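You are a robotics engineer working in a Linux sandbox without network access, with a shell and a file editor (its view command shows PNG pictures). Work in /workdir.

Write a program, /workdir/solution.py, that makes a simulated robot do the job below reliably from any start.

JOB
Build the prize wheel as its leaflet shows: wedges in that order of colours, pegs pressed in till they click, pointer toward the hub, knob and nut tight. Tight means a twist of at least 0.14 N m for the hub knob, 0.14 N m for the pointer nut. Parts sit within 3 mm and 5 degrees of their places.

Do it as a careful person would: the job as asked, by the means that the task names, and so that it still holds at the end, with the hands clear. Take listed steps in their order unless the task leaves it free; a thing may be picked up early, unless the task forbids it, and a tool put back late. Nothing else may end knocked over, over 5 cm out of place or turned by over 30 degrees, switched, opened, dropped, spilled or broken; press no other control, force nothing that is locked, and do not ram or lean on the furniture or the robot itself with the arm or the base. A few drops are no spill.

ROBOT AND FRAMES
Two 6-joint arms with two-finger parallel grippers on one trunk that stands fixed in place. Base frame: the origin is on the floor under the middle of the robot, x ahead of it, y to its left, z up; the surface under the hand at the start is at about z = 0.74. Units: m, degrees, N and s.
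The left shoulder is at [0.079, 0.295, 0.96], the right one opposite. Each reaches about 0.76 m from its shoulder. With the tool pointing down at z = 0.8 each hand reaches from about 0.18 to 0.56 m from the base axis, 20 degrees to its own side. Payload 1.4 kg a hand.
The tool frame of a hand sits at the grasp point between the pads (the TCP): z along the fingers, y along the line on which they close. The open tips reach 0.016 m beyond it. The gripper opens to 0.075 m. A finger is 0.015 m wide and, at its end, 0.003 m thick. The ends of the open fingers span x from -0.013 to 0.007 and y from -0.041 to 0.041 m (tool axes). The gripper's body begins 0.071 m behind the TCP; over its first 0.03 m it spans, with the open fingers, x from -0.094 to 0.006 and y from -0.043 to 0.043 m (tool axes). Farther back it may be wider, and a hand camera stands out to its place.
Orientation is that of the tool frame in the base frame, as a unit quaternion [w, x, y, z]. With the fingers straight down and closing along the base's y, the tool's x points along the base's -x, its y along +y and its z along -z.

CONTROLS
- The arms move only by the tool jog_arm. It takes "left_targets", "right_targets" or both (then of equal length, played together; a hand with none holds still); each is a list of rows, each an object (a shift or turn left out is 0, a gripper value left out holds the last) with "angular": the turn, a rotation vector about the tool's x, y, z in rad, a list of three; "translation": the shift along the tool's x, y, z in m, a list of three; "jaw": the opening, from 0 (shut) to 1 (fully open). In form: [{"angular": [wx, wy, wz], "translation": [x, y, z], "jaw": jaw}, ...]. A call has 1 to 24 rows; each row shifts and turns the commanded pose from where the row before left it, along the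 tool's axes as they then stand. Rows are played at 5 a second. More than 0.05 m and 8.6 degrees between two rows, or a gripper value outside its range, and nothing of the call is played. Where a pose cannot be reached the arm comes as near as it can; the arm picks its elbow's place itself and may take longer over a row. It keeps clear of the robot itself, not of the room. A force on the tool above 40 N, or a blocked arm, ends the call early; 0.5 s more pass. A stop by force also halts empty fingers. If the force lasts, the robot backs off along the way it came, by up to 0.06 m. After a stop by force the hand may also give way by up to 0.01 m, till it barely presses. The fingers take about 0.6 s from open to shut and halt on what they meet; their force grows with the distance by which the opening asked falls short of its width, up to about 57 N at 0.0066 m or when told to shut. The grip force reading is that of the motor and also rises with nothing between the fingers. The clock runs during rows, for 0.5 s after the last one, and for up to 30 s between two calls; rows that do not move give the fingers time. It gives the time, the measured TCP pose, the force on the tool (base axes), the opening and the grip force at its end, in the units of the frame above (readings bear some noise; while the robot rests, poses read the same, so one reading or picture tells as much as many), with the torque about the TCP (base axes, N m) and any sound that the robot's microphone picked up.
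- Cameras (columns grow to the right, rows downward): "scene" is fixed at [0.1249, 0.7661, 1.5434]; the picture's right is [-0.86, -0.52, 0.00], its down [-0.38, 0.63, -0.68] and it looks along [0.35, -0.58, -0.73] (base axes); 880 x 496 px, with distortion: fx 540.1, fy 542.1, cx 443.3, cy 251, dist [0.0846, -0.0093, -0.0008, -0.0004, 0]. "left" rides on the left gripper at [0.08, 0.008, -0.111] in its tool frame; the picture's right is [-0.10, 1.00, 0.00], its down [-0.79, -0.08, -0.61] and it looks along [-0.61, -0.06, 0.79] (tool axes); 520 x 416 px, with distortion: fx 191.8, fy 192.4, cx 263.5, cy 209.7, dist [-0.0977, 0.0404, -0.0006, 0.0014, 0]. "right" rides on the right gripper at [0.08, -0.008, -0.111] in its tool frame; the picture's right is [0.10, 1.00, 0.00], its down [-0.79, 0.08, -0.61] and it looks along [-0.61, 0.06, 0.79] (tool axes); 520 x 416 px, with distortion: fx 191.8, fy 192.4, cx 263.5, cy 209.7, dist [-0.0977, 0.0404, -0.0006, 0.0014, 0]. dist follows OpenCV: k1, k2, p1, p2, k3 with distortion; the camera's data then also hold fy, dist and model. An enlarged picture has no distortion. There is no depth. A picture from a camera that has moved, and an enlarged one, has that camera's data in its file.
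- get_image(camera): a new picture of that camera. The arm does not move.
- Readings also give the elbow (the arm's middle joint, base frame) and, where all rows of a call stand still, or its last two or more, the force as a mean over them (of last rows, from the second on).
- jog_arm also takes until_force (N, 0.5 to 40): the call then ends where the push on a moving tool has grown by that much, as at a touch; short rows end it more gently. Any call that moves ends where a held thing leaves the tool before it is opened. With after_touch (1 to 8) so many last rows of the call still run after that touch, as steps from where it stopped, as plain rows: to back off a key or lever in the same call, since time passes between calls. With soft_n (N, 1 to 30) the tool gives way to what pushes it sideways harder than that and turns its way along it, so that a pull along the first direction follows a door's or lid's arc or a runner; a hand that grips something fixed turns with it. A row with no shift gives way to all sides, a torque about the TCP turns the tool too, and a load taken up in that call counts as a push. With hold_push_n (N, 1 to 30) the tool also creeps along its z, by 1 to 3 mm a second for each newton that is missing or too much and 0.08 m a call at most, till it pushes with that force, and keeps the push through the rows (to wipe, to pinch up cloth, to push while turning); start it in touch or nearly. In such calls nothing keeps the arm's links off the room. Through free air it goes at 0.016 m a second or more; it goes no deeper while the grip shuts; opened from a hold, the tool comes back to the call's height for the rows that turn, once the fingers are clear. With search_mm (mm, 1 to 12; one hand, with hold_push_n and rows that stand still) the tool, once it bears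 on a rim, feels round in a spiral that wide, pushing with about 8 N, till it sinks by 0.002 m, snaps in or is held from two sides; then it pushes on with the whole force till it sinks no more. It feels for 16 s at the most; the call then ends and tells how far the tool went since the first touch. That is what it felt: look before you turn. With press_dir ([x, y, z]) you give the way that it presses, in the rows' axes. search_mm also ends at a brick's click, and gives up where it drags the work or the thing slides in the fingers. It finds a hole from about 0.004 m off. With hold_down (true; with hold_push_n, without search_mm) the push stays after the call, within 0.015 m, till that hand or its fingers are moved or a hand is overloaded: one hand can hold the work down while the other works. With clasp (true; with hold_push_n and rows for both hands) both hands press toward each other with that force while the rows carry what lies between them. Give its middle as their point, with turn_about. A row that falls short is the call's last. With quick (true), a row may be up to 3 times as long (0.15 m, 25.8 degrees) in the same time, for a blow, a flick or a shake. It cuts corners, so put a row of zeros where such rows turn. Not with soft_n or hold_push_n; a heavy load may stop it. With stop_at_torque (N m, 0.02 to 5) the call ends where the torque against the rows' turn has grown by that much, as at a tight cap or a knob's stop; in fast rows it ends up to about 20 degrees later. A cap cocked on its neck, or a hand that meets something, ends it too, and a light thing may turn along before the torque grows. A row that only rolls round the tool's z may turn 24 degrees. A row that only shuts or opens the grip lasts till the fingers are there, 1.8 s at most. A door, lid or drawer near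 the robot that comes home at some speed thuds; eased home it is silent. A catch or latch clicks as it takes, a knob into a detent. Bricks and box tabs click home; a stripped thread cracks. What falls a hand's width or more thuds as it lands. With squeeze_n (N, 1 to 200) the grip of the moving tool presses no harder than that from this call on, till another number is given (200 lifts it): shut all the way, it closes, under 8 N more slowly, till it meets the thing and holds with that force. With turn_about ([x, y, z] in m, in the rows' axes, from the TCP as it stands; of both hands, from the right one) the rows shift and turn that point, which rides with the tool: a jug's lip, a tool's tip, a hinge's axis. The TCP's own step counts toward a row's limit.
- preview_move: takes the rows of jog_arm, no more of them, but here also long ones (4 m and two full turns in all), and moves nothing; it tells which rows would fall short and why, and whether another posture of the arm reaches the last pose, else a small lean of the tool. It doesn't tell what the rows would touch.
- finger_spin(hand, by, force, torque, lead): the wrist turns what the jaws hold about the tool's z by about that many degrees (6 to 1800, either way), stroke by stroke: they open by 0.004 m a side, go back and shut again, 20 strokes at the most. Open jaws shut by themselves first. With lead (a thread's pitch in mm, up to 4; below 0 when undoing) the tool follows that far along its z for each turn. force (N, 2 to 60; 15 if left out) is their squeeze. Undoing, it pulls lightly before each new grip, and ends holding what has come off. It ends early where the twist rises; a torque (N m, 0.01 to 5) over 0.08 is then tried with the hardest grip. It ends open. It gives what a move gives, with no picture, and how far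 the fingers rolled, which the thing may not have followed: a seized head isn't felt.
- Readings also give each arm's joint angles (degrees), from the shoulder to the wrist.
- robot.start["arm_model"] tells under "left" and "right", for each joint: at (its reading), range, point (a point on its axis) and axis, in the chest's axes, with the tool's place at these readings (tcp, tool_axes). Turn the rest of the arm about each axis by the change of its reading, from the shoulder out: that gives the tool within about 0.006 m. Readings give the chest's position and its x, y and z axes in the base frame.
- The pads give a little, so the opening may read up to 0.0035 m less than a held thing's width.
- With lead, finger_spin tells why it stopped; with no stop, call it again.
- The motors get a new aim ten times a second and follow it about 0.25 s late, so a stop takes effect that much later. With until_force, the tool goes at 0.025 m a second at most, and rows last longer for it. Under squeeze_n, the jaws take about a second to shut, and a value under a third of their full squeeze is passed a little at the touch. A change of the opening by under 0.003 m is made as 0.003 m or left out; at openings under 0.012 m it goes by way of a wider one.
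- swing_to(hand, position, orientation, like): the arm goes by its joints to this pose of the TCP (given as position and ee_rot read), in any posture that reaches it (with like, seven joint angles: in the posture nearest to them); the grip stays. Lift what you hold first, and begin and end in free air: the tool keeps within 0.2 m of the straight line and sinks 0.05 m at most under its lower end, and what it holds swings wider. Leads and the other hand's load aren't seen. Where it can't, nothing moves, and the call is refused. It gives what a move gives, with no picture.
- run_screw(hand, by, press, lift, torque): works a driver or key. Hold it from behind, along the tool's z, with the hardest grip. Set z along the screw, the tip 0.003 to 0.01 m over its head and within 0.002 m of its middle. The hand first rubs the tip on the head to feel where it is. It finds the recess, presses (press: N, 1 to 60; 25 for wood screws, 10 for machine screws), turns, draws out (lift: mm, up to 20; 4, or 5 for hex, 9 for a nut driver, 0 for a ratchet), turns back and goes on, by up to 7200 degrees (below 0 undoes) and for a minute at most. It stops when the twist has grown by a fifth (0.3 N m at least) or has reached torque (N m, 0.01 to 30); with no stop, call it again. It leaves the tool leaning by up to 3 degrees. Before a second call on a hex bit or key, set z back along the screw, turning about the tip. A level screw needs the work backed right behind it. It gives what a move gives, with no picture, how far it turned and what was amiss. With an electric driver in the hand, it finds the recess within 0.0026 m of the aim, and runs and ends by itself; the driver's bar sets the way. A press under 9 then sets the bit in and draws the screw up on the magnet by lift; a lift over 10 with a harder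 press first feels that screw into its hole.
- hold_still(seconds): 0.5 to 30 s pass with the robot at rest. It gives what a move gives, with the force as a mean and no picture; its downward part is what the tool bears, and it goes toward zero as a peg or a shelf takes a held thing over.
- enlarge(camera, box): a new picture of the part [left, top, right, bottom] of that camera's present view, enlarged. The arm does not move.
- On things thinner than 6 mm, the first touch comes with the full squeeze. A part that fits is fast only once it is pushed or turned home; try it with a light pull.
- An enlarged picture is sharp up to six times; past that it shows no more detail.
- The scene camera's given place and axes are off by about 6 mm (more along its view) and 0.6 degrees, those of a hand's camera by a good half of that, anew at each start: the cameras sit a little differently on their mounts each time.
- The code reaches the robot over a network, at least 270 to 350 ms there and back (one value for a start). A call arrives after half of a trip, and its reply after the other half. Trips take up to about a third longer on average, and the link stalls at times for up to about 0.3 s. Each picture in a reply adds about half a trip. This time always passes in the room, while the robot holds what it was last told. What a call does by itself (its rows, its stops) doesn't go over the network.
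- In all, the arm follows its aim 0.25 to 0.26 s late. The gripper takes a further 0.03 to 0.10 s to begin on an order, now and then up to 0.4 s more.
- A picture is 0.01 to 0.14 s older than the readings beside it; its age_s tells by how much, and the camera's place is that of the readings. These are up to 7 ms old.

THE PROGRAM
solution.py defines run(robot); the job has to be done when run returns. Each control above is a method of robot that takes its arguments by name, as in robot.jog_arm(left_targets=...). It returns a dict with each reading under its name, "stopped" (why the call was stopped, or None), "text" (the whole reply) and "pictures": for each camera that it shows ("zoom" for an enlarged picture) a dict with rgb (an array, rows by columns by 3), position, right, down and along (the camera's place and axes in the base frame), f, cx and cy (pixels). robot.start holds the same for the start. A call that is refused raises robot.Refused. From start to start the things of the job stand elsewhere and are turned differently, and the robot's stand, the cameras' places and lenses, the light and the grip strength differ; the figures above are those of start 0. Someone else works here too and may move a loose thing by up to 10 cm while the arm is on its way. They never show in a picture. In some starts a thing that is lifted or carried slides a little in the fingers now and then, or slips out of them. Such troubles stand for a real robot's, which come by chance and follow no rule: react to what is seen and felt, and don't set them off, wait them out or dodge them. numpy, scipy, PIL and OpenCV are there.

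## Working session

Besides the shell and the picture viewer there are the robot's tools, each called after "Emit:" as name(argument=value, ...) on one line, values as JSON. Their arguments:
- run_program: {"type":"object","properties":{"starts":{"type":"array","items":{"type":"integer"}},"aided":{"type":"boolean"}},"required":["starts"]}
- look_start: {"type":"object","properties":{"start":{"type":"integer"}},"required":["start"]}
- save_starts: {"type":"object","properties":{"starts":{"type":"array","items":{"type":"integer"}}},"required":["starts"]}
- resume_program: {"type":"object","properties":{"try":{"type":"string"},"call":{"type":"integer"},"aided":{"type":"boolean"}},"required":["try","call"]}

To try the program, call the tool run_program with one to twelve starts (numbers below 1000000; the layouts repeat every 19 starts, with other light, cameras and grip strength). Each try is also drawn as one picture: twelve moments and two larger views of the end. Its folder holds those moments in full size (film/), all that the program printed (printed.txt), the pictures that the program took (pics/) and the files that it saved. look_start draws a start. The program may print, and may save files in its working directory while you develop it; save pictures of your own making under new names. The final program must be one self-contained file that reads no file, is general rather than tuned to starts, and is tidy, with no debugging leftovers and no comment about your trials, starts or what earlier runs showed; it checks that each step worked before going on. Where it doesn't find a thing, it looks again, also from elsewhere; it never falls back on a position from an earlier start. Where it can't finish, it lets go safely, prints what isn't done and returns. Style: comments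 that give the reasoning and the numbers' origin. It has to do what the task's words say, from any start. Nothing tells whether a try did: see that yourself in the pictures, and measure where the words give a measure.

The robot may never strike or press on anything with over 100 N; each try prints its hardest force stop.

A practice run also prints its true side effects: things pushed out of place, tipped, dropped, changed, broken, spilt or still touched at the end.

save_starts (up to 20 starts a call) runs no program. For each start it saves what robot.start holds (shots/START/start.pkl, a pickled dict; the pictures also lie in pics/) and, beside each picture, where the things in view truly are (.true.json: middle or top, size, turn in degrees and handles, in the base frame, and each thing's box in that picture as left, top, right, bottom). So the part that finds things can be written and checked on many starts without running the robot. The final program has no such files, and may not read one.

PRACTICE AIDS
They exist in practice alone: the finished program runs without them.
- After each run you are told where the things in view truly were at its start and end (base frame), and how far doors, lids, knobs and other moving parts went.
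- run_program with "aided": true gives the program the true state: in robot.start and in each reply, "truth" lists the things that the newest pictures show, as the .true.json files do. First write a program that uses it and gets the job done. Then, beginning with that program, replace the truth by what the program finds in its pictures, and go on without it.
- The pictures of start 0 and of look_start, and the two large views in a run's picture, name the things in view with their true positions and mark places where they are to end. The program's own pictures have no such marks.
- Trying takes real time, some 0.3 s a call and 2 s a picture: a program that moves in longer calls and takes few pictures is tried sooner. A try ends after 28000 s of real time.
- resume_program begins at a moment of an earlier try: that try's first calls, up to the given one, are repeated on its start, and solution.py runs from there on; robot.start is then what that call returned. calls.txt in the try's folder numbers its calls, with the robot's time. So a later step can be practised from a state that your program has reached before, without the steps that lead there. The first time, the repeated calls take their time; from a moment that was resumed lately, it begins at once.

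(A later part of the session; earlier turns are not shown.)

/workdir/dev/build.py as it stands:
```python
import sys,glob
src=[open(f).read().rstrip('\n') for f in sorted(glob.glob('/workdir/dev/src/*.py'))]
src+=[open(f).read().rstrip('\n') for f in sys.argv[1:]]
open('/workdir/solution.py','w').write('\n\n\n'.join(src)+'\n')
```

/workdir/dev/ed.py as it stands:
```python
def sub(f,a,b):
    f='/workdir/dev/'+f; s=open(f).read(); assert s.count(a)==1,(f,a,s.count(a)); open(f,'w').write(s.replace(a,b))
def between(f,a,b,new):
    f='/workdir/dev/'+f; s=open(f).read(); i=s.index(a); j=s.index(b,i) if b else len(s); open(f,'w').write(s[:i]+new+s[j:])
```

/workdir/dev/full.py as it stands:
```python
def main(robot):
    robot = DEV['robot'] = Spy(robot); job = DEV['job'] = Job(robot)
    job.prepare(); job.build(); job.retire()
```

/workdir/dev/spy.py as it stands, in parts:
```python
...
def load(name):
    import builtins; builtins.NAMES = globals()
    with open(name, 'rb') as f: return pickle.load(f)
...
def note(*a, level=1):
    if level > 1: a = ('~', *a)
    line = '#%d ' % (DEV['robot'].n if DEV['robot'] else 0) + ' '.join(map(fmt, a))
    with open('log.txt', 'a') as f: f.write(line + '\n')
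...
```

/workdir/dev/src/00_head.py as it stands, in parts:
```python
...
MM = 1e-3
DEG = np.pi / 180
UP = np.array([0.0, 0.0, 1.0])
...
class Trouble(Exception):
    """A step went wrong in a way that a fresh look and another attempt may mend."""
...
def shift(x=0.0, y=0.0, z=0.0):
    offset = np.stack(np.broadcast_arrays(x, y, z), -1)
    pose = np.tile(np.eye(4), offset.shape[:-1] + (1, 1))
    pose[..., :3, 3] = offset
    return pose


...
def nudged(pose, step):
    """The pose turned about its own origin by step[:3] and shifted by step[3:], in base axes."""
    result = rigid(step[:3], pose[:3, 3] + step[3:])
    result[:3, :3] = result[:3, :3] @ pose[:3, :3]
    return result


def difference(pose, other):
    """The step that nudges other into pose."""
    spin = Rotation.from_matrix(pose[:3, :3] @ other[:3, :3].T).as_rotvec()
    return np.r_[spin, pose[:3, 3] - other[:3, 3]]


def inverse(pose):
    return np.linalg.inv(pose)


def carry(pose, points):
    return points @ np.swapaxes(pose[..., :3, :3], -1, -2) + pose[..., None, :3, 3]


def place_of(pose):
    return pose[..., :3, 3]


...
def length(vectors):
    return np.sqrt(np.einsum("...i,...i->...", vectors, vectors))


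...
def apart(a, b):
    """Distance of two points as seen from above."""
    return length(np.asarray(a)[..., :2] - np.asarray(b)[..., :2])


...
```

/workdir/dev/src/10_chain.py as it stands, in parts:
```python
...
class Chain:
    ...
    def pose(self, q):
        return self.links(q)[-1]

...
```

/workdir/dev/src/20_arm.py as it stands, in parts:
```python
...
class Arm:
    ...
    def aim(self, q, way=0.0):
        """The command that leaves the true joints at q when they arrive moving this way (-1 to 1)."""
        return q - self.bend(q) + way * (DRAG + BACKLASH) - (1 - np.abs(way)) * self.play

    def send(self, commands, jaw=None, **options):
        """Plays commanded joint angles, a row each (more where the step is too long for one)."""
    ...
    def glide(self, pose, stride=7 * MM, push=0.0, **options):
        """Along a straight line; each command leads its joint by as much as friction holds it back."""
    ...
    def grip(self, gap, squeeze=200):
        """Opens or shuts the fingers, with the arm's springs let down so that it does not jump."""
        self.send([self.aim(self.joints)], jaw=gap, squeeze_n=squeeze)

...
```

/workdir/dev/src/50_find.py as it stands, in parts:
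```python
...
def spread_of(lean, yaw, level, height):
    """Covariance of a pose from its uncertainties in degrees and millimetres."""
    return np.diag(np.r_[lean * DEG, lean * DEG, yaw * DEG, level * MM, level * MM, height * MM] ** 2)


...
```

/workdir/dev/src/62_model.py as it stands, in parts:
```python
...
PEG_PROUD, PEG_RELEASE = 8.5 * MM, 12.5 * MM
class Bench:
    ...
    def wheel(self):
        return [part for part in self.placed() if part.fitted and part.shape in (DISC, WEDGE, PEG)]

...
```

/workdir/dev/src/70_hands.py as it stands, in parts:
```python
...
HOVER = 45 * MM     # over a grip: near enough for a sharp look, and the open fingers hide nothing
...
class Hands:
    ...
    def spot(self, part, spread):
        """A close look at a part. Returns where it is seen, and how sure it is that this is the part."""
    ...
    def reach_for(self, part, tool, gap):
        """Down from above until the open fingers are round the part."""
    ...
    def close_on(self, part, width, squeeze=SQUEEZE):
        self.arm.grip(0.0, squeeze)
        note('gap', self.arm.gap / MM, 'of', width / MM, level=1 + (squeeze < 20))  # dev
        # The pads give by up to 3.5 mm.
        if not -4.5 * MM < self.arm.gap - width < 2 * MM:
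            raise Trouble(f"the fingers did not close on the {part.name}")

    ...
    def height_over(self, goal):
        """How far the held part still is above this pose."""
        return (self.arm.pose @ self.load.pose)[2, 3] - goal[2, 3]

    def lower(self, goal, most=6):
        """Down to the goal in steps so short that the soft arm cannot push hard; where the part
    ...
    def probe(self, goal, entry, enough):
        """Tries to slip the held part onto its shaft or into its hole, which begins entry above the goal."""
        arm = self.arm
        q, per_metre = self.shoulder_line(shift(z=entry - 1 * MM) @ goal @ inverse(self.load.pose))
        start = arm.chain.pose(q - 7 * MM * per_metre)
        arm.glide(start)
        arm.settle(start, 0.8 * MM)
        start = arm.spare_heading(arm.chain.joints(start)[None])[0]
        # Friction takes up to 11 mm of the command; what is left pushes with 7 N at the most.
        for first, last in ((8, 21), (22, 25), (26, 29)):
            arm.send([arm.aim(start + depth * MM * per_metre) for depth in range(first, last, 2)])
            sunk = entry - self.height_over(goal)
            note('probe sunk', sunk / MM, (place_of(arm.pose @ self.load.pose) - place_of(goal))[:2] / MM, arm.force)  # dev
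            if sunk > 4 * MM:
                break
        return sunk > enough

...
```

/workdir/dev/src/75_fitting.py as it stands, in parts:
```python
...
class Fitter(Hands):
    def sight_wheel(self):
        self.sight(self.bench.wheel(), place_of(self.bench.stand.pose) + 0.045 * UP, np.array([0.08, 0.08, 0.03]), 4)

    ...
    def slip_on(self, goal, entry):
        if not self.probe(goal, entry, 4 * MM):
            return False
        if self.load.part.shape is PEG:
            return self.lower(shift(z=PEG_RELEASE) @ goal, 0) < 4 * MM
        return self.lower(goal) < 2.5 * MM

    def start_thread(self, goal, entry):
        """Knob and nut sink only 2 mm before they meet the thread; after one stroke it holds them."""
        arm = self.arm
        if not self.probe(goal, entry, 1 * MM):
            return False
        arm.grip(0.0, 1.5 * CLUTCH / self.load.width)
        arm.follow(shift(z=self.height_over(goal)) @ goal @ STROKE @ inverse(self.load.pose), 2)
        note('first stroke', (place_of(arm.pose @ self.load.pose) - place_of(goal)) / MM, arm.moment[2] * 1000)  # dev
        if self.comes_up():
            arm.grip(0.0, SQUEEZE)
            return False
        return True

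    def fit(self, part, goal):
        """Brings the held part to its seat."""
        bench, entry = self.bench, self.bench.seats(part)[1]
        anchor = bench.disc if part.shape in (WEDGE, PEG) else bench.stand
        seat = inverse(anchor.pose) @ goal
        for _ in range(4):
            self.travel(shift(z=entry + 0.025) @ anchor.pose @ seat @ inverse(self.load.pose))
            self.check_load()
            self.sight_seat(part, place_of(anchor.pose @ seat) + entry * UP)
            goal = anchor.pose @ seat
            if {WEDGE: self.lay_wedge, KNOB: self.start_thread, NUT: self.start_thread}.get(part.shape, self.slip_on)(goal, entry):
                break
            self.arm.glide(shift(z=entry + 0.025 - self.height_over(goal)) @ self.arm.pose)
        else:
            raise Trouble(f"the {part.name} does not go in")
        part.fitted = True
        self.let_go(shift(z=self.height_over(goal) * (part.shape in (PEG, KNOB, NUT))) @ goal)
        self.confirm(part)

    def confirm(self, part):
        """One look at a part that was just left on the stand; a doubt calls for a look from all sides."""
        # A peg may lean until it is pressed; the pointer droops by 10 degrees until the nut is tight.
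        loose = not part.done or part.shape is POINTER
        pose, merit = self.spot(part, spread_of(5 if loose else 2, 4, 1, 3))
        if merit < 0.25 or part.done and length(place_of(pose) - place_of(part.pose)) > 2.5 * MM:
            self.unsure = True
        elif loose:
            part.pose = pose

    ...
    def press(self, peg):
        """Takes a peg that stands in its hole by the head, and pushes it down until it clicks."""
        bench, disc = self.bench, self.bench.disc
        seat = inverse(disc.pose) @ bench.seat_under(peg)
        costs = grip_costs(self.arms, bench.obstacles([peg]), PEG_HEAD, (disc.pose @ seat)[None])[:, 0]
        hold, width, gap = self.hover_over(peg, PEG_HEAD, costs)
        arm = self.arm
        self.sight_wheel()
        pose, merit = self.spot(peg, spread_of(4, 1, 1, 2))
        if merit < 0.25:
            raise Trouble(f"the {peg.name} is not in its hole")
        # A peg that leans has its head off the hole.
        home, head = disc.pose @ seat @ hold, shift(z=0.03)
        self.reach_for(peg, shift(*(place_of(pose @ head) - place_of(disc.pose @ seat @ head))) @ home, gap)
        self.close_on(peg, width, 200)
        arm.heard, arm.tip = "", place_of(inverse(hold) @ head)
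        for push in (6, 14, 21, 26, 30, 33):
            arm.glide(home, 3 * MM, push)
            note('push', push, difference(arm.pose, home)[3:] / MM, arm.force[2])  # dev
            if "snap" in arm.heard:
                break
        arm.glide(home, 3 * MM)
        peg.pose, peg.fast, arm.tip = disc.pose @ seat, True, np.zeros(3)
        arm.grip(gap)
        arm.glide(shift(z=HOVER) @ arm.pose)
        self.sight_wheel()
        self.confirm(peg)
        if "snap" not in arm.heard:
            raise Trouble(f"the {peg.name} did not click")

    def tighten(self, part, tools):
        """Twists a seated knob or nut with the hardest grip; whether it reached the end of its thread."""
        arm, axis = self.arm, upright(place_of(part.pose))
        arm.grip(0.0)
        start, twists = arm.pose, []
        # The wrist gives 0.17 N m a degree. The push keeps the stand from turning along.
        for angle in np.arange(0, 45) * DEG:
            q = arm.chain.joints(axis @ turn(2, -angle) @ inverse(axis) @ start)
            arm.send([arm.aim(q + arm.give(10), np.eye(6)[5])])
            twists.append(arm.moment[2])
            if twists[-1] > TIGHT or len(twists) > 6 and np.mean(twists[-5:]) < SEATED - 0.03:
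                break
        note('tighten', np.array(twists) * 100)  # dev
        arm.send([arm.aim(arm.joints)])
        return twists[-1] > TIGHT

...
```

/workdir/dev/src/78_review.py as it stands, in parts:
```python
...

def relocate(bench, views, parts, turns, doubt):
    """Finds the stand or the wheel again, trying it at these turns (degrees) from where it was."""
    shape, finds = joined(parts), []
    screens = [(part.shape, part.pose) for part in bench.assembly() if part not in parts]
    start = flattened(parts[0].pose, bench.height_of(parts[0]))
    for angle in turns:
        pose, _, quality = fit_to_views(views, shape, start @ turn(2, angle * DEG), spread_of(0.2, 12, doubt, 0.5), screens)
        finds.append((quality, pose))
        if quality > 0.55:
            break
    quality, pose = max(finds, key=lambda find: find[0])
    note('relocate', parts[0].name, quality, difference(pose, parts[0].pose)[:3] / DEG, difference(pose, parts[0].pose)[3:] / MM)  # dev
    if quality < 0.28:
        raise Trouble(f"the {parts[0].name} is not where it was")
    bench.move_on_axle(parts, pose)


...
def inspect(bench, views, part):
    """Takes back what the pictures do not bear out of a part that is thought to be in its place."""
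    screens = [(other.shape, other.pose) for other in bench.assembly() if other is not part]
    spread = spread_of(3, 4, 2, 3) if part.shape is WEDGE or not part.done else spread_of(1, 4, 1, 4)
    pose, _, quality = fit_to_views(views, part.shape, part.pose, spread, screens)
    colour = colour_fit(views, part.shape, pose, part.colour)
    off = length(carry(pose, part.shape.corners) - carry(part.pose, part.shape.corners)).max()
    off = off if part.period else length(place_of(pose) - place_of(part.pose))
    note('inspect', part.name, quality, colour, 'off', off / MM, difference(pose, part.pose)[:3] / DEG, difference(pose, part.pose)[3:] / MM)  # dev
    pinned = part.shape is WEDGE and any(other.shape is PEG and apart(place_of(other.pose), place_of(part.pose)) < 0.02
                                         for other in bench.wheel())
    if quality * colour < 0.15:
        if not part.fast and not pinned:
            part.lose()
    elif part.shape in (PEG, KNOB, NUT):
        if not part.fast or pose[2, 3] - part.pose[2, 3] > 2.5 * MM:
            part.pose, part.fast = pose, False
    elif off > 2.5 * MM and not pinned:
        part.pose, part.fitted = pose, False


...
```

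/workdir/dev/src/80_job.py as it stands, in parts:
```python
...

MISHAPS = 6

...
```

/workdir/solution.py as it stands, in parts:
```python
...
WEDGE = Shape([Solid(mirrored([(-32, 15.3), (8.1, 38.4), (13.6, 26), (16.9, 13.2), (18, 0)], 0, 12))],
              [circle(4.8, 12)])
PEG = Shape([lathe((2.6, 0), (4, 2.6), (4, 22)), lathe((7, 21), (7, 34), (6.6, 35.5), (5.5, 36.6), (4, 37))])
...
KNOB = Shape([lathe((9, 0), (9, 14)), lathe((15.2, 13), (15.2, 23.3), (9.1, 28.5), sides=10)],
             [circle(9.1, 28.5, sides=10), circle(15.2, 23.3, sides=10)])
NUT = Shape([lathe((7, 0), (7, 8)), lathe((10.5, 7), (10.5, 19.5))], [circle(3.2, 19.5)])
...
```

```bash
cd /workdir; cat > dev/e.py <<'EOF'
exec(open('dev/ed.py').read())
f='src/70_hands.py'
sub(f,'''        for first, last in ((8, 21), (22, 25), (26, 29)):
            arm.send([arm.aim(start + depth * MM * per_metre) for depth in range(first, last, 2)])
''','''        for depths in ((8, 10, 12, 14, 16), (18, 19), (21, 22), (24, 25), (27, 28)):
            arm.send([arm.aim(start + depth * MM * per_metre) for depth in depths])
''')
f='src/75_fitting.py'
sub(f,'''        if self.load.part.shape is PEG:
            return self.lower(shift(z=PEG_RELEASE) @ goal, 0) < 4 * MM
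        return self.lower(goal) < 2.5 * MM
''','''        return self.lower(goal) < 2.5 * MM

    def plant_peg(self, goal, entry):
        """A loose wedge may have slid outward: the peg goes into its hole there, and takes it home."""
        wedge = min((part for part in self.bench.wheel() if part.shape is WEDGE),
                    key=lambda part: apart(place_of(part.pose), place_of(goal)))
        outward, spread = wedge.pose[:3, 0], spread_of(0.3, 1.5, 0.4, 0.3)
        spread[3:, 3:] += np.outer(outward, outward) * (2 * MM) ** 2
        hole = place_of(self.spot(wedge, spread)[0])
        if not self.probe(shift(*(hole - place_of(goal))[:2]) @ goal, entry, 4 * MM):
            return False
        self.arm.glide(shift(*(PEG_RELEASE * UP - 2 * MM * outward)) @ goal @ inverse(self.load.pose), 2 * MM)
        note('planted', (place_of(self.arm.pose @ self.load.pose) - place_of(goal)) @ wedge.pose[:3, :3] / MM)  # dev
        return self.height_over(goal) < PEG_RELEASE + 4 * MM
''')
sub(f,'''            if {WEDGE: self.lay_wedge, KNOB: self.start_thread, NUT: self.start_thread}.get(part.shape, self.slip_on)(goal, entry):
''','''            if ways.get(part.shape, self.slip_on)(goal, entry):
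''')
sub(f,'''        seat = inverse(anchor.pose) @ goal
        for _ in range(4):
''','''        seat = inverse(anchor.pose) @ goal
        ways = {WEDGE: self.lay_wedge, PEG: self.plant_peg, KNOB: self.start_thread, NUT: self.start_thread}
        for _ in range(4):
''')
sub(f,'''        if merit < 0.25 or part.done and length(place_of(pose) - place_of(part.pose)) > 2.5 * MM:
''','''        if merit < 0.25 or part.done and is_off(part, pose):
''')
between(f,'        # A peg that leans has its head off','    def tighten','''        # A peg that leans has its head off the hole. The fingers right it along their closing line;
        # of its lean across that line, the hand has to take account.
        head, tool = shift(z=0.03), disc.pose @ seat @ hold
        self.reach_for(peg, shift(*(place_of(pose @ head) - place_of(disc.pose @ seat @ head))) @ tool, gap)
        self.close_on(peg, width, 200)
        lean = np.cross(UP, pose[:3, 2]) @ tool[:3, 1] * tool[:3, 1]
        home = nudged(disc.pose @ seat @ head, np.r_[-0.7 * lean, 0, 0, 0]) @ inverse(head) @ hold
        note('lean', np.cross(UP, pose[:3, 2]) / DEG, lean / DEG, 'foot', (place_of(pose) - place_of(disc.pose @ seat)) / MM)  # dev
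        arm.heard, arm.tip = "", place_of(inverse(hold) @ head)
        for push in (6, 14, 21, 26, 30, 33):
            arm.glide(home, 3 * MM, push)
            note('push', push, difference(arm.pose, home)[3:] / MM, arm.force[2])  # dev
            if "snap" in arm.heard:
                break
        arm.glide(home, 3 * MM)
        # One that was down already and bears the whole push has clicked before.
        peg.pose, arm.tip = disc.pose @ seat, np.zeros(3)
        peg.fast = "snap" in arm.heard or not is_off(peg, pose)
        if not peg.fast:
            peg.pose = shift(z=PEG_PROUD) @ peg.pose
        arm.grip(gap)
        arm.glide(shift(z=HOVER) @ arm.pose)
        if not peg.fast:
            raise Trouble(f"the {peg.name} did not click")
        self.sight_wheel()
        self.confirm(peg)

''')
f='src/78_review.py'
between(f,'    off = length(carry','    note(','')
sub(f,"'off', off / MM, ","")
sub(f,'''        if not part.fast or pose[2, 3] - part.pose[2, 3] > 2.5 * MM:
''','''        if not part.fast or pose[2, 3] - part.pose[2, 3] > 4 * MM:
''')
sub(f,'elif off > 2.5 * MM and not pinned:','elif is_off(part, pose) and not pinned:')
sub(f,'def relocate(','''def is_off(part, pose):
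    """Whether a part that is seen at this pose is out of its seat. The pictures err by up to 2 mm;
    a peg that has not clicked stands 8 mm proud, and a wedge on a rib 5 mm."""
    if part.shape is WEDGE:    # its peg will draw it in
        moves = carry(pose, WEDGE.corners) - carry(part.pose, WEDGE.corners)
        return moves[:, 2].max() > 2.8 * MM or length(moves).max() > 5 * MM
    return length(place_of(pose) - place_of(part.pose)) > (4 if part.shape is PEG else 2.5) * MM


def relocate(''')
sub('src/80_job.py','MISHAPS = 6','MISHAPS = 10')
EOF
python dev/e.py; python dev/build.py dev/spy.py dev/full.py; cat dev/sum.py dev/log.sh; ls runs/042_start20/ck | sort -n | tr '\n' ' '; grep -n "^#4[5-9]" runs/042_start20/log.txt | grep -v "~" | cut -c1-170 | head -50
```

```text
import sys,glob,re
for d in sorted(sum((glob.glob(f'/workdir/runs/{a}*') for a in sys.argv[1:]),[])):
    try: L=open(d+'/log.txt').read().splitlines()
    except OSError: continue
    out=[]
    for l in L:
        w=l.split()
        if not l.startswith('#'): out.append(l.strip()[:90]); continue
        if w[1]=='PLAN':
            i=w.index('cost'); n=' '.join(w[2:i-1]).replace(' wedge','').replace('peg ','p')
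            out.append(n+w[i-1][0].upper()+('' if w[i+3]=='True' else '>')+('(%s)'%w[i+1][:3] if float(w[i+1])>5 else ''))
        elif w[1]=='TURN': out.append('turn%d'%float(w[2]))
        elif w[1] in('TROUBLE','HEARD/STOP') and 'snap None' not in l: out.append('\n   '+l[:150]+' |')
        elif w[1]=='relocate' and w[2]=='stand': out.append('rev')
        elif w[1] in('RESULT','VERDICT','END','Traceback'): out.append('\n   '*(w[1]!='END')+l[:420])
    print(d.split('/')[-1],' '.join(out))
# usage: log.sh run [from] [to] [exclude regex]
awk -F'[# ]' -v a=${2:-0} -v b=${3:-99999} '!/^#/ || ($2>=a && $2<=b)' /workdir/runs/$1*/log.txt | grep -v "~\|change in${4:+\|$4}" | sed 's/ trim.*//; s/ merit 0.00//' | cut -c1-150 | awk '{printf "%s; ", $0} /CHECK/{print ""} END{print ""}' | sed 's/; #[0-9]* /; /g'
55.pkl 73.pkl 90.pkl 106.pkl 122.pkl 140.pkl 167.pkl 192.pkl 212.pkl 232.pkl 252.pkl 261.pkl 281.pkl 302.pkl 322.pkl 331.pkl 357.pkl 368.pkl 393.pkl 408.pkl 429.pkl 448.pkl 457.pkl 475.pkl 497.pkl 506.pkl 525.pkl 539.pkl 561.pkl 578.pkl 596.pkl 599.pkl 602.pkl 605.pkl 608.pkl 611.pkl 635:#457 relocate disc 0.62 [-0.1 0.1 -0.1] [0.2 -1.2 -0.1]
636:#457 relocate stand 0.62 [-0.0 0.0 0.0] [-0.2 -0.1 -0.0]
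637:#457 inspect red wedge 0.85 0.86 off 0.90 [-0.2 0.1 0.2] [-0.1 -0.5 0.6]
638:#457 inspect yellow wedge 0.87 0.92 off 0.88 [0.0 -0.1 0.1] [0.3 -0.6 0.5]
639:#457 inspect blue wedge 0.70 0.93 off 1.47 [-0.1 0.6 -0.5] [0.1 -0.3 1.3]
640:#457 inspect orange wedge 0.70 0.92 off 1.95 [-1.1 0.8 0.6] [-0.2 0.1 1.5]
641:#457 inspect green wedge 0.89 0.93 off 0.43 [-0.1 -0.1 0.0] [-0.0 0.4 0.1]
642:#457 inspect purple wedge 0.89 0.92 off 0.66 [0.3 0.1 0.0] [-0.3 0.1 0.4]
643:#457 inspect peg 4 0.97 0.72 off 2.05 [0.4 -0.0 -0.1] [-0.3 -0.4 2.0]
644:#457 inspect peg 6 0.96 0.78 off 2.10 [-0.3 0.1 -0.3] [-0.3 -0.6 2.0]
645:#457 CHECKPOINT
646:#457 turn costs [1.5]
647:#457 PLAN peg 1 right cost 4.54 final True tilt 19.87
650:#460 spot peg 1 q 0.84 merit 0.84 [-0.1 -0.3 -0.0] [-0.3 0.7 0.7]
652:#462 settle [-0.6 0.2 0.7] trim [-0.1 -0.4 0.1] [1.3 -0.4 1.0]
654:#463 reach peg 1 [1.2 -0.1 1.2]
655:#464 gap 12.60 of 14.00
661:#468 held peg 1 q 0.86 merit 0.00 [-0.4 -0.3 0.1] [-0.4 -0.0 0.1]
662:#468   change in tool axes [0.0 0.2 -0.4] [-0.1 0.3 -0.2] gap 12.60
663:#469 sight disc q 0.61 merit 0.00 [0.1 0.1 0.1] [-0.7 -0.3 -2.4]
667:#471 settle [-0.1 0.0 0.5] trim [0.1 0.0 -0.2] [0.9 -0.4 1.4]
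668:#472 T wedge(359,-80,51 y-178 t0) peg(352,-81,64 y0 t2)
669:#472 probe sunk 10.87 [-5.6 -2.2] [-2.5 -0.9 2.3]
670:#473 T peg(354,-81,63 y0 t10)
672:#475 spot peg 1 q 0.79 merit 0.34 [2.0 7.7 -0.6] [-3.7 0.3 -0.9]
673:#475 CHECKPOINT
674:#475 HOVER peg 1 right 0.04
677:#478 sight disc q 0.56 merit 0.00 [-0.0 -0.1 0.0] [1.6 1.0 2.2]
678:#479 spot peg 1 q 0.86 merit 0.78 [-1.4 -0.6 0.0] [-0.9 -2.2 1.7]
680:#481 settle [0.1 -0.1 -1.0] trim [0.2 -0.1 0.1] [0.9 0.9 1.9]
682:#482 reach peg 1 [0.4 -0.2 1.6]
683:#483 gap 12.20 of 14.00
684:#484 T disc(417,-78,49 y121 t2) wedge(389,-31,51 y121 t2) wedge(359,-80,49 y-179 t2) wedge(445,-125,52 y-59 t2) wedge(472,-77,53 y1 t2)
686:#484 push 6 [-1.6 -2.4 9.2] 11.70
687:#485 T peg(354,-80,61 y0 t10)
689:#485 push 14 [-1.8 -2.0 8.0] 20.10
691:#486 push 21 [-1.9 -1.4 6.8] 26.90
693:#487 push 26 [-4.7 -2.7 1.8] 29.30
694:#488 T peg(355,-79,61 y0 t13)
696:#488 push 30 [-3.7 -1.9 0.6] 30.80
697:#489 T peg(355,-78,61 y0 t15)
699:#489 push 33 [-3.2 -0.8 -0.2] 33.10
700:#490 T wedge(360,-79,50 y180 t0)
702:#491 T disc(418,-78,49 y120 t0) wedge(390,-31,51 y120 t0) wedge(362,-78,51 y-180 t0) wedge(445,-125,51 y-60 t0) wedge(472,-78,51 y0 t0) peg(354,-78,63 y0 t8)
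704:#493 sight disc q 0.65 merit 0.00 [-0.1 -0.1 -1.0] [0.1 -0.2 0.3]
705:#494 spot peg 1 q 0.78 merit 0.69 [-1.2 -6.2 2.3] [-0.1 -0.8 8.0]
706:#494 TROUBLE the peg 1 did not click
708:#497 CHECKPOINT
```

```bash
cd /workdir; cat > dev/e.py <<'EOF'
exec(open('dev/ed.py').read())
f='src/75_fitting.py'
sub(f,'''        for push in (6, 14, 21, 26, 30, 33):
''','''        if apart(place_of(pose), place_of(disc.pose @ seat)) > 1.8 * MM and is_off(peg, pose):
            arm.glide(shift(z=PEG_PROUD + 2 * MM) @ home, 2 * MM)
        for push in (6, 14, 21, 26, 30, 33):
''')
EOF
python dev/e.py; python dev/build.py dev/spy.py dev/full.py
```

```text
(no output)
```

Emit:
run_program(starts=[28,30], aided=true)

```text
start 28: the program ran to its end; ended at 2656 s after 1171 calls; force stops 0; side effects: none; picture: runs/043_start28/film.png
truly, at the start (base frame, m): wheel stand middle [0.64, -0.081, 0.79], turned -90.0 degrees; thrust bearing middle [0.737, -0.155, 0.746], turned 175.0 degrees; wheel disc middle [0.691, 0.161, 0.756], turned 62.0 degrees; prize wedge middle [0.666, -0.261, 0.746], turned -170.0 degrees; prize wedge middle [0.474, -0.348, 0.746], turned 4.0 degrees; prize wedge middle [0.583, -0.374, 0.746], turned 165.0 degrees; prize wedge middle [0.489, -0.23, 0.746], turned 58.0 degrees; prize wedge middle [0.677, -0.386, 0.746], turned 179.0 degrees; prize wedge middle [0.581, -0.258, 0.746], turned -179.0 degrees; hub collar middle [0.408, -0.219, 0.745], turned 104.0 degrees; pointer post middle [0.437, -0.075, 0.77], turned 151.0 degrees; pointer middle [0.519, 0.091, 0.745], turned -94.0 degrees; wheel peg middle [0.424, 0.283, 0.747], turned 160.0 degrees; wheel peg middle [0.495, -0.076, 0.747], turned -67.0 degrees; wheel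 peg middle [0.489, 0.216, 0.747], turned 24.0 degrees; wheel peg middle [0.533, 0.176, 0.747], turned 152.0 degrees
truly, at the end (base frame, m): wheel stand middle [0.458, -0.153, 0.79], turned -87.0 degrees; wheel disc middle [0.457, -0.128, 0.789], turned 25.0 degrees; prize wedge middle [0.412, -0.096, 0.791], turned 145.0 degrees; prize wedge middle [0.407, -0.151, 0.791], turned -155.0 degrees; prize wedge middle [0.452, -0.183, 0.791], turned -95.0 degrees; prize wedge middle [0.502, -0.16, 0.791], turned -35.0 degrees; prize wedge middle [0.506, -0.104, 0.791], turned 25.0 degrees; prize wedge middle [0.462, -0.072, 0.791], turned 85.0 degrees; hub collar middle [0.522, -0.301, 0.745], turned 104.0 degrees; pointer post middle [0.424, -0.391, 0.77], turned 157.0 degrees; pointer middle [0.519, 0.091, 0.745], turned -94.0 degrees; wheel peg middle [0.513, -0.101, 0.795], turned 151.0 degrees; wheel peg middle [0.531, 0.252, 0.747], turned 10.0 degrees; wheel peg middle [0.489, 0.216, 0.747], turned 24.0 degrees; wheel peg middle [0.533, 0.176, 0.747], turned 152.0 degrees; wheel peg middle [0.462, -0.066, 0.795], turned -180.0 degrees
Mishap: the fingers did not close on the peg 1.
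Mishap: the right arm was stopped: stopped in row 5 (right hand): the arm was blocked; the commanded pose is now the measured one.
Mishap: the peg 1 is nowhere to be seen.
Mishap: the peg 1 is nowhere to be seen.
Mishap: the peg 1 is nowhere to be seen.
Mishap: the peg 1 is nowhere to be seen.
Mishap: the peg 1 is nowhere to be seen.
Mishap: the peg 1 is nowhere to be seen.
Mishap: the peg 1 is nowhere to be seen.
Mishap: the peg 1 is nowhere to be seen.
Mishap: the peg 1 is nowhere to be seen.
Not done: peg 1, peg 2, peg 3, peg 5, peg 6, collar, knob, post, pointer, nut

start 30: the program ran to its end; ended at 1912 s after 774 calls; force stops 0; side effects: none; picture: runs/043_start30/film.png
truly, at the start (base frame, m): wheel stand middle [0.54, 0.019, 0.79], turned -90.0 degrees; thrust bearing middle [0.358, -0.038, 0.746], turned 42.0 degrees; wheel disc middle [0.605, 0.283, 0.756], turned -118.0 degrees; prize wedge middle [0.565, -0.156, 0.746], turned 86.0 degrees; prize wedge middle [0.368, -0.253, 0.746], turned -89.0 degrees; prize wedge middle [0.462, -0.273, 0.746], turned 87.0 degrees; prize wedge middle [0.362, -0.162, 0.746], turned 28.0 degrees; prize wedge middle [0.61, -0.287, 0.746], turned -93.0 degrees; prize wedge middle [0.471, -0.183, 0.746], turned 158.0 degrees; hub collar middle [0.38, 0.031, 0.745], turned 137.0 degrees; pointer post middle [0.629, -0.01, 0.77], turned 79.0 degrees; pointer middle [0.375, 0.458, 0.745], turned 75.0 degrees; wheel peg middle [0.432, 0.128, 0.747], turned -177.0 degrees; wheel peg middle [0.376, 0.122, 0.762], turned -78.0 degrees; wheel peg middle [0.661, 0.125, 0.747], turned -97.0 degrees; wheel peg middle [0.415, -0.05, 0.747], turned -125.0 degrees
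truly, at the end (base frame, m): wheel stand middle [0.378, -0.093, 0.79], turned -89.0 degrees; thrust bearing middle [0.377, -0.067, 0.767], turned 102.0 degrees; wheel disc middle [0.377, -0.067, 0.789], turned 163.0 degrees; prize wedge middle [0.43, -0.084, 0.791], turned -16.0 degrees; prize wedge middle [0.424, -0.023, 0.791], turned 48.0 degrees; prize wedge middle [0.364, -0.014, 0.791], turned 103.0 degrees; prize wedge middle [0.325, -0.051, 0.791], turned 163.0 degrees; prize wedge middle [0.337, -0.104, 0.791], turned -137.0 degrees; prize wedge middle [0.389, -0.12, 0.791], turned -77.0 degrees; hub collar middle [0.343, 0.072, 0.745], turned 137.0 degrees; pointer post middle [0.629, -0.01, 0.77], turned 79.0 degrees; pointer middle [0.375, 0.458, 0.745], turned 75.0 degrees; wheel peg middle [0.432, 0.128, 0.747], turned -177.0 degrees; wheel peg middle [0.317, -0.049, 0.795], turned -128.0 degrees; wheel peg middle [0.661, 0.125, 0.747], turned -97.0 degrees; wheel peg middle [0.528, -0.291, 0.747], turned -30.0 degrees
Mishap: the left arm was stopped: stopped in row 6 (left hand): the held thing left the tool; the commanded pose is now the measured one.
Mishap: the right arm was stopped: stopped in row 5 (right hand): the held thing left the tool; the commanded pose is now the measured one.
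Mishap: the peg 3 is not in its hole.
Mishap: the fingers did not close on the peg 3.
Mishap: the left arm was stopped: stopped in row 6 (left hand): the arm was blocked; the commanded pose is now the measured one.
Mishap: the left arm was stopped: stopped in row 6 (left hand): the arm was blocked; the commanded pose is now the measured one.
Mishap: the left arm was stopped: stopped in row 3 (left hand): the arm was blocked; the commanded pose is now the measured one.
Mishap: the left arm was stopped: stopped in row 4 (left hand): the arm was blocked; the commanded pose is now the measured one.
Mishap: the fingers did not get round the peg 3.
Mishap: the fingers did not close on the peg 3.
Mishap: the peg 3 is not in its hole.
Not done: peg 1, peg 2, peg 3, peg 4, peg 5, collar, knob, post, pointer, nut
```

```bash
cd /workdir; python dev/sum.py 043
```

```text
043_start28 collarR> postR> knobR> orangeR>(5.6) p4R>(6.1) p3L>(6.8) bearingR>(12.) bearingR discL purpleR yellowR orangeL> orangeR redR>(5.0) redR blueR greenR>(5.3) greenR rev p4R p1L 
   #516 TROUBLE the fingers did not close on the peg 1 | rev 
   #545 HEARD/STOP snap stopped in row 5 (right hand): the arm was blocked; the commanded pose is now the measured one | 
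   #545 TROUBLE the right arm was stopped: stopped in row 5 (right hand): the arm was blocked; the commanded pose is now the measured one | rev 
   #622 TROUBLE the peg 1 is nowhere to be seen | 
   #690 TROUBLE the peg 1 is nowhere to be seen | 
   #758 TROUBLE the peg 1 is nowhere to be seen | 
   #826 TROUBLE the peg 1 is nowhere to be seen | 
   #894 TROUBLE the peg 1 is nowhere to be seen | 
   #962 TROUBLE the peg 1 is nowhere to be seen | 
   #1030 TROUBLE the peg 1 is nowhere to be seen | 
   #1098 TROUBLE the peg 1 is nowhere to be seen | 
   #1166 TROUBLE the peg 1 is nowhere to be seen | 
   #1171 RESULT ['peg 1', 'peg 2', 'peg 3', 'peg 5', 'peg 6', 'collar', 'knob', 'post', 'pointer', 'nut'] 
   #1171 VERDICT stand 25/50/0; bearing 1/27/0; disc 0/49/0; wedge 55/51/0y-8 55/51/0y-8 55/51/0y-8 55/51/0y-8 55/51/0y-8 56/51/0y-8; collar 185/5/0; post 265/30/0; pointer 228/5/0y-7; peg 62/55/1 387/7/91 345/7/91 313/7/91 #1171 END real 1464.81
043_start30 collarR> bearingL> nutR> orangeL> p3L>(5.3) p5R>(6.9) bearingL 
   #181 HEARD/STOP None stopped in row 6 (left hand): the held thing left the tool; the commanded pose is now the measured one | 
   #181 TROUBLE the left arm was stopped: stopped in row 6 (left hand): the held thing left the tool; the commanded pose is now the measured one | bearingL discL blueR redR turn-30 greenR yellowR rev yellowR purpleR> purpleR 
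   #403 HEARD/STOP None stopped in row 5 (right hand): the held thing left the tool; the commanded pose is now the measured one | 
   #403 TROUBLE the right arm was stopped: stopped in row 5 (right hand): the held thing left the tool; the commanded pose is now the measured one | purpleR orangeL> orangeL rev p6L p3L rev 
   #562 TROUBLE the peg 3 is not in its hole | rev 
   #584 TROUBLE the fingers did not close on the peg 3 | rev 
   #610 HEARD/STOP None stopped in row 6 (left hand): the arm was blocked; the commanded pose is now the measured one | 
   #610 TROUBLE the left arm was stopped: stopped in row 6 (left hand): the arm was blocked; the commanded pose is now the measured one | rev 
   #637 HEARD/STOP None stopped in row 6 (left hand): the arm was blocked; the commanded pose is now the measured one | 
   #637 TROUBLE the left arm was stopped: stopped in row 6 (left hand): the arm was blocked; the commanded pose is now the measured one | rev 
   #666 HEARD/STOP None stopped in row 3 (left hand): the arm was blocked; the commanded pose is now the measured one | 
   #666 TROUBLE the left arm was stopped: stopped in row 3 (left hand): the arm was blocked; the commanded pose is now the measured one | rev 
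   #699 HEARD/STOP None stopped in row 4 (left hand): the arm was blocked; the commanded pose is now the measured one | 
   #699 TROUBLE the left arm was stopped: stopped in row 4 (left hand): the arm was blocked; the commanded pose is now the measured one | rev 
   #727 TROUBLE the fingers did not get round the peg 3 | rev 
   #753 TROUBLE the fingers did not close on the peg 3 | rev 
   #769 TROUBLE the peg 3 is not in its hole | 
   #774 RESULT ['peg 1', 'peg 2', 'peg 3', 'peg 4', 'peg 5', 'collar', 'knob', 'post', 'pointer', 'nut'] 
   #774 VERDICT stand 26/50/0; bearing 0/27/0; disc 0/49/0; wedge 56/51/0y13 64/51/0y17 55/51/0y12 54/51/0y12 54/51/0y12 54/51/0y12; collar 143/5/0; post 258/30/0; pointer 525/5/0y164; peg 203/7/91 63/55/0 343/7/91 270/7/90 #774 END real 1183.46
```

```bash
cd /workdir; bash dev/log.sh 043_start28 460 562 "inspect.*wedge" | cut -c1-3500; echo; bash dev/log.sh 043_start30 505 612 "inspect.*wedge" | cut -c1-3000
```

```text
#460 planted [-1.2 0.1 14.3]; spot peg 4 q 0.91 merit 0.81 [1.6 0.4 -1.0] [-1.0 0.2 1.8]; CHECKPOINT; 
#463 HOVER peg 4 right 0.03; sight disc q 0.73 [0.2 -0.1 0.7] [0.7 1.2 1.3]; spot peg 4 q 0.93 merit 0.90 [-0.7 0.8 -0.1] [0.1 -0.4 1.6]; settle [0.9 0.3 -1.3]; reach peg 4 [0.4 0.3 3.7]; settle [-0.8 -0.3 1.2]; gap 12.50 of 14.00; lean [0.9 1.2 -0.0] [-0.3 0.4 0.0] foot [-0.9 -0.2 17.7]; T wedge(409,-102,51 y152 t2) wedge(459,-182,53 y-88 t2) wedge(503,-98,50 y32 t2) wedge(455,-73,50 y92 t2); push 6 [-1.4 -1.7 5.3] 9.70; HEARD/STOP snap None; push 14 [-1.7 -1.6 -1.9] 17.00; T wedge(409,-102,51 y152 t0) wedge(459,-182,51 y-88 t0) wedge(503,-99,51 y32 t0) wedge(455,-73,51 y92 t0); sight disc q 0.74 [0.0 -0.0 -0.4] [0.7 -0.9 0.1]; spot peg 4 q 0.97 merit 0.85 [0.6 0.1 -0.3] [-0.6 -0.1 1.7]; CHECKPOINT; 
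#479 turn costs [1.4]; PLAN peg 1 left cost 2.51 final True tilt 28.00 width 14.00 span 14.00; spot peg 1 q 0.94 merit 0.93 [-0.1 0.0 0.2] [1.7 -1.1 -0.2]; settle [0.9 -0.4 0.4]; reach peg 1 [-2.2 0.7 -0.5]; settle [-1.9 -0.3 -0.9]; settle [0.0 -0.6 1.1]; gap 12.50 of 14.00; held peg 1 q 0.88 [0.6 0.5 -0.0] [0.2 0.4 0.2]; sight disc q 0.73 [0.1 0.1 0.1] [0.0 -2.9 -0.6]; spot green wedge q 0.88 merit 0.62 [-0.1 -0.0 -0.2] [-0.4 -0.1 -0.1]; settle [-1.0 -0.6 -0.4]; settle [0.2 -0.3 1.5]; probe sunk 0.52 [0.3 -0.0] [-1.3 0.7 0.6]; probe sunk 3.85 [-0.5 0.9] [-2.0 2.4 1.2]; probe sunk 6.13 [-0.6 1.0] [-1.5 1.5 1.2]; planted [-0.3 -0.4 15.5]; T wedge(506,-99,51 y31 t0) peg(519,-97,67 y147 t36); spot peg 1 q 0.71 merit 0.58 [3.0 30.9 0.6] [-1.1 -0.7 -0.0]; CHECKPOINT; 
#506 HOVER peg 1 right 0.04; sight disc q 0.61 [-0.1 -0.1 -0.4] [0.0 2.6 0.8]; spot peg 1 q 0.95 merit 0.84 [4.0 3.5 -0.2] [0.1 0.9 2.1]; settle [0.2 -0.1 -1.7]; reach peg 1 [-0.5 -0.4 -1.8]; T peg(520,-98,67 y147 t38); gap 17.00 of 14.00; TROUBLE the fingers did not close on the peg 1; CHECKPOINT; 
#528 relocate disc 0.61 [-0.1 0.1 -0.3] [-1.2 0.6 -0.6]; relocate stand 0.55 [0.0 0.0 0.0] [-0.2 0.2 -0.4]; inspect peg 1 0.78 0.75 [5.2 6.3 -4.2] [-0.1 1.1 1.3]; inspect peg 4 0.90 0.75 [0.2 0.2 -1.0] [0.1 -0.2 0.2]; CHECKPOINT; 
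#528 HOVER peg 1 right 0.16; sight disc q 0.63 [0.1 -0.1 0.1] [0.7 -0.6 0.9]; spot peg 1 q 0.94 merit 0.88 [-0.9 -0.3 -0.1] [-0.2 0.7 1.0]; settle [1.3 0.9 3.2]; settle [-1.7 -0.5 -3.9]; settle [1.7 0.3 2.7]; settle [0.5 -0.6 1.9]; reach peg 1 [-0.7 -1.1 -1.1]; T peg(518,-99,68 y152 t33); gap 12.20 of 14.00; lean [8.9 33.9 -0.0] [13.3 32.1 0.0] foot [-1.5 1.0 17.9]; T disc(457,-128,49 y25 t2) wedge(412,-96,52 y145 t2) wedge(408,-151,53 y-155 t2) wedge(453,-182,52 y-95 t2) wedge(502,-159,50 y-35 t2) wedge(508,; T peg(516,-104,61 y0 t8); push 6 [7.0 -6.2 2.9] 5.30; push 14 [3.3 -4.2 -1.1] 14.50; T peg(516,-103,59 y0 t9); push 21 [0.4 -3.6 -5.0] 19.70; push 26 [-0.8 -3.5 -8.2] 23.30; T peg(514,-102,53 y0 t4); HEARD/STOP snap stopped in row 5 (right hand): the arm was blocked; the commanded pose is now the measured one; TEXT ['t: 1337.5', "right joints allow a turn about the tool's z of: [70.0, -170.0]", 'heard: snap', 'stops so far: 1', 'stopped in row 5 (right ; TROUBLE the right arm was stopped: stopped in row 5 (right hand): the arm was blocked; the commanded pose is now the measured one; T peg(513,-102,54 y0 t1); T disc(457,-128,49 y25 t0) wedge(412,-96,51 y145 t0) wedge(407,-151,51 y-155 t0) wedge(452,-183,51 y-95 t0) wedge(502,-160,51 y-35 t0) wedge(506,; CHECKPOINT; 
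#557 relocate disc 0.61 [-0.2 0.3 -6.4] [-1.1 0.1 -0.7]; relocate stand 0.64 [0.1 -0.1 -0.0] [0.3 0.2 0.0]; inspect peg 1 0.17 0.51 [-5.3 -5.8 4.3] [-1.8 0.3 -8.3]; inspect peg 4 0.95 0.81 [0.4 0.1 1.0] [-0.3 0.1 -0.4]; CHECKPOINT; 


#507 spot peg 6 q 0.95 merit 0.90 [-1.2 -1.0 0.3] [-0.7 1.7 1.6]; CHECKPOINT; 
#507 HOVER peg 6 right 0.04; sight disc q 0.51 [-0.1 0.1 -1.5] [1.0 -3.4 1.0]; spot peg 6 q 0.78 merit 0.70 [0.9 -0.1 0.1] [-0.1 -2.4 0.9]; settle [0.3 -0.0 -0.2]; reach peg 6 [0.5 0.5 -0.4]; gap 12.50 of 14.00; lean [-0.2 -1.0 0.0] [0.4 -0.5 -0.0] foot [-0.7 -0.7 17.9]; T wedge(434,-69,53 y-3 t2) wedge(406,-21,52 y57 t2) wedge(352,-18,51 y117 t2) wedge(322,-64,50 y177 t2) wedge(347,-113,50 y-123 t2) wedge(402,-11; push 6 [-1.0 -0.2 5.3] 10.70; T peg(316,-64,53 y0 t1); HEARD/STOP snap None; push 14 [-1.2 -0.8 -1.5] 16.30; T wedge(435,-68,51 y-3 t0) wedge(407,-21,51 y57 t0) wedge(352,-18,51 y117 t0) wedge(323,-64,51 y177 t0) wedge(348,-113,51 y-123 t0) wedge(402,-11; sight disc q 0.54 [0.0 0.0 0.2] [0.1 0.7 0.2]; spot peg 6 q 0.89 merit 0.70 [0.7 -0.0 1.0] [-0.8 -0.6 2.2]; CHECKPOINT; 
#524 turn costs [1.4]; PLAN peg 3 left cost 2.52 final True tilt 20.00 width 14.00 span 14.00; spot peg 3 q 0.83 merit 0.83 [-0.3 -0.2 -0.3] [-1.4 0.5 1.1]; settle [-0.2 -0.4 1.3]; reach peg 3 [1.0 -0.7 0.5]; gap 12.60 of 14.00; held peg 3 q 0.83 [-0.1 0.9 0.2] [0.0 -0.2 -0.4]; sight disc q 0.65 [0.3 -0.1 -0.1] [-2.1 0.5 -0.1]; spot yellow wedge q 0.82 merit 0.63 [-0.2 0.1 -0.1] [-0.2 -0.2 -0.0]; settle [0.4 0.4 -0.6]; probe sunk 1.92 [-0.8 -0.5] [0.5 -0.2 1.4]; probe sunk 2.94 [-1.0 -0.1] [-0.7 -0.3 1.7]; probe sunk 5.79 [-1.6 0.8] [-1.3 0.1 1.7]; T disc(377,-67,49 y175 t0) wedge(434,-72,51 y-6 t0) wedge(345,-112,51 y-125 t0) wedge(399,-117,51 y-65 t0) peg(315,-61,55 y0 t1); planted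 [-0.8 -2.6 15.6]; spot peg 3 q 0.32 merit 0.17 [-1.7 5.8 -0.4] [-0.7 -0.4 1.5]; CHECKPOINT; 
#556 relocate disc 0.53 [-0.1 -0.1 -2.9] [0.7 -0.1 -1.2]; relocate stand 0.56 [0.1 -0.1 0.1] [0.7 0.5 0.0]; inspect peg 3 0.34 0.60 [3.4 -12.4 1.4] [-0.9 2.1 -2.7]; inspect peg 6 0.93 0.77 [0.3 0.3 2.5] [-0.6 -0.2 0.3]; CHECKPOINT; 
#556 HOVER peg 3 right 0.05; sight disc q 0.48 [-0.2 0.1 0.1] [0.4 -1.6 1.0]; spot peg 3 q 0.30 merit 0.24 [15.0 -1.0 0.3] [1.4 -0.6 0.1]; TROUBLE the peg 3 is not in its hole; CHECKPOINT; 
#574 relocate disc 0.50 [0.0 0.0 0.1] [-0.1 -0.0 0.0]; relocate stand 0.57 [-0.1 0.3 0.3] [0.3 0.3 0.4]; inspect peg 3 0.48 0.75 [9.4 2.6 3.3] [1.5 -0.1 -6.2]; inspect peg 6 0.91 0.73 [0.4 0.4 0.2] [-0.4 -0.5 2.1]; CHECKPOINT; 
#574 HOVER peg 3 left 0.16; sight disc q 0.52 [0.3 -0.3 -0.0] [-0.9 1.4 -1.2]; spot peg 3 q 0.40 merit 0.32 [-9.8 14.7 0.2] [-4.6 -0.3 -1.1]; settle [0.3 0.0 2.2]; reach peg 3 [-0.1 0.6 -0.4]; T wedge(410,-23,51 y53 t0) wedge(355,-16,51 y113 t0) wedge(323,-60,51 y173 t0); gap 0.00 of 14.00; TROUBLE the fingers did not close on the peg 3; CHECKPOINT; 
#596 relocate disc 0.53 [-0.0 0.2 -1.9] [-0.6 -0.9 0.2]; relocate stand 0.56 [0.0 -0.1 -0.4] [0.2 0.2 -0.3]; inspect peg 3 0.32 0.65 [2.3 -13.1 -3.8] [7.9 4.1 2.6]; inspect peg 6 0.92 0.75 [0.2 0.5 -1.8] [-0.5 0.2 0.5]; CHECKPOINT; 
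#596 HOVER peg 3 left 0.18; sight disc q 0.59 [-0.3 0.0 0.0] [1.0 -0.7 0.5]; spot peg 3 q 0.39 merit 0.32 [6.1 -3.0 0.2] [1.2 -0.2 1.3]; settle [1.1 -0.5 1.4]; reach peg 3 [-0.9 1.1 2.2]; T disc(377,-67,49 y172 t0) wedge(343,-110,51 y-128 t0); settle [-0.9 0.0 0.6]; T peg(316,-58,55 y0 t1); gap 14.80 of 14.00; lean [19.4 -25.2 0.0] [3.7 -27.4 0.0] foot [9.8 5.9 10.5]; T disc(377,-67,49 y174 t2) wedge(434,-72,51 y-5 t2) wedge(409,-22,50 y54 t2) wedge(354,-17,51 y114 t2) wedge(323,-61,52 y174 t2) wedge(345,-111,5; push 6 [-3.7 -0.8 4.1] 8.20; push 14 [-3.0 -0.3 1.0] 16.00; push 21 [-2.9 0.0 -0.8] 24.30; push 26 [-2.9 0.3 -1.8] 28.10; T disc(377,-67,49 y175 t0) wedge(433,-72,51 y-5 t0) wedge(408,-22,51 y55 t0) wedge(353,-17,51 y115 t0) wedge(322,-62,51 y175 t0) wedge(346,-112,5; HEARD/STOP None stopped in row 6 (left hand): the arm was blocked; the commanded pose is now the measured one; TEXT ['t: 1486.5', "left joints allow a turn about the tool's z of: [10.0, -70.0]", 'stops so far: 1', 'stopped in row 6 (left hand): the arm was; TROUBLE the left arm was stopped: stopped in row 6 (left hand): the arm was blocked; the commanded pose is now the measured one; T wedge(345,-111,53 y-126 t1) peg(315,-60,56 y0 t2); T disc(377,-67,49 y174 t2) wedge(433,-72,50 y-6 t2) wedge(410,-22,50 y54 t2) wedge(355,-17,51 y114 t2) wedge(323,-61,52 y174 t2) wedge(399,-116,5; 
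```

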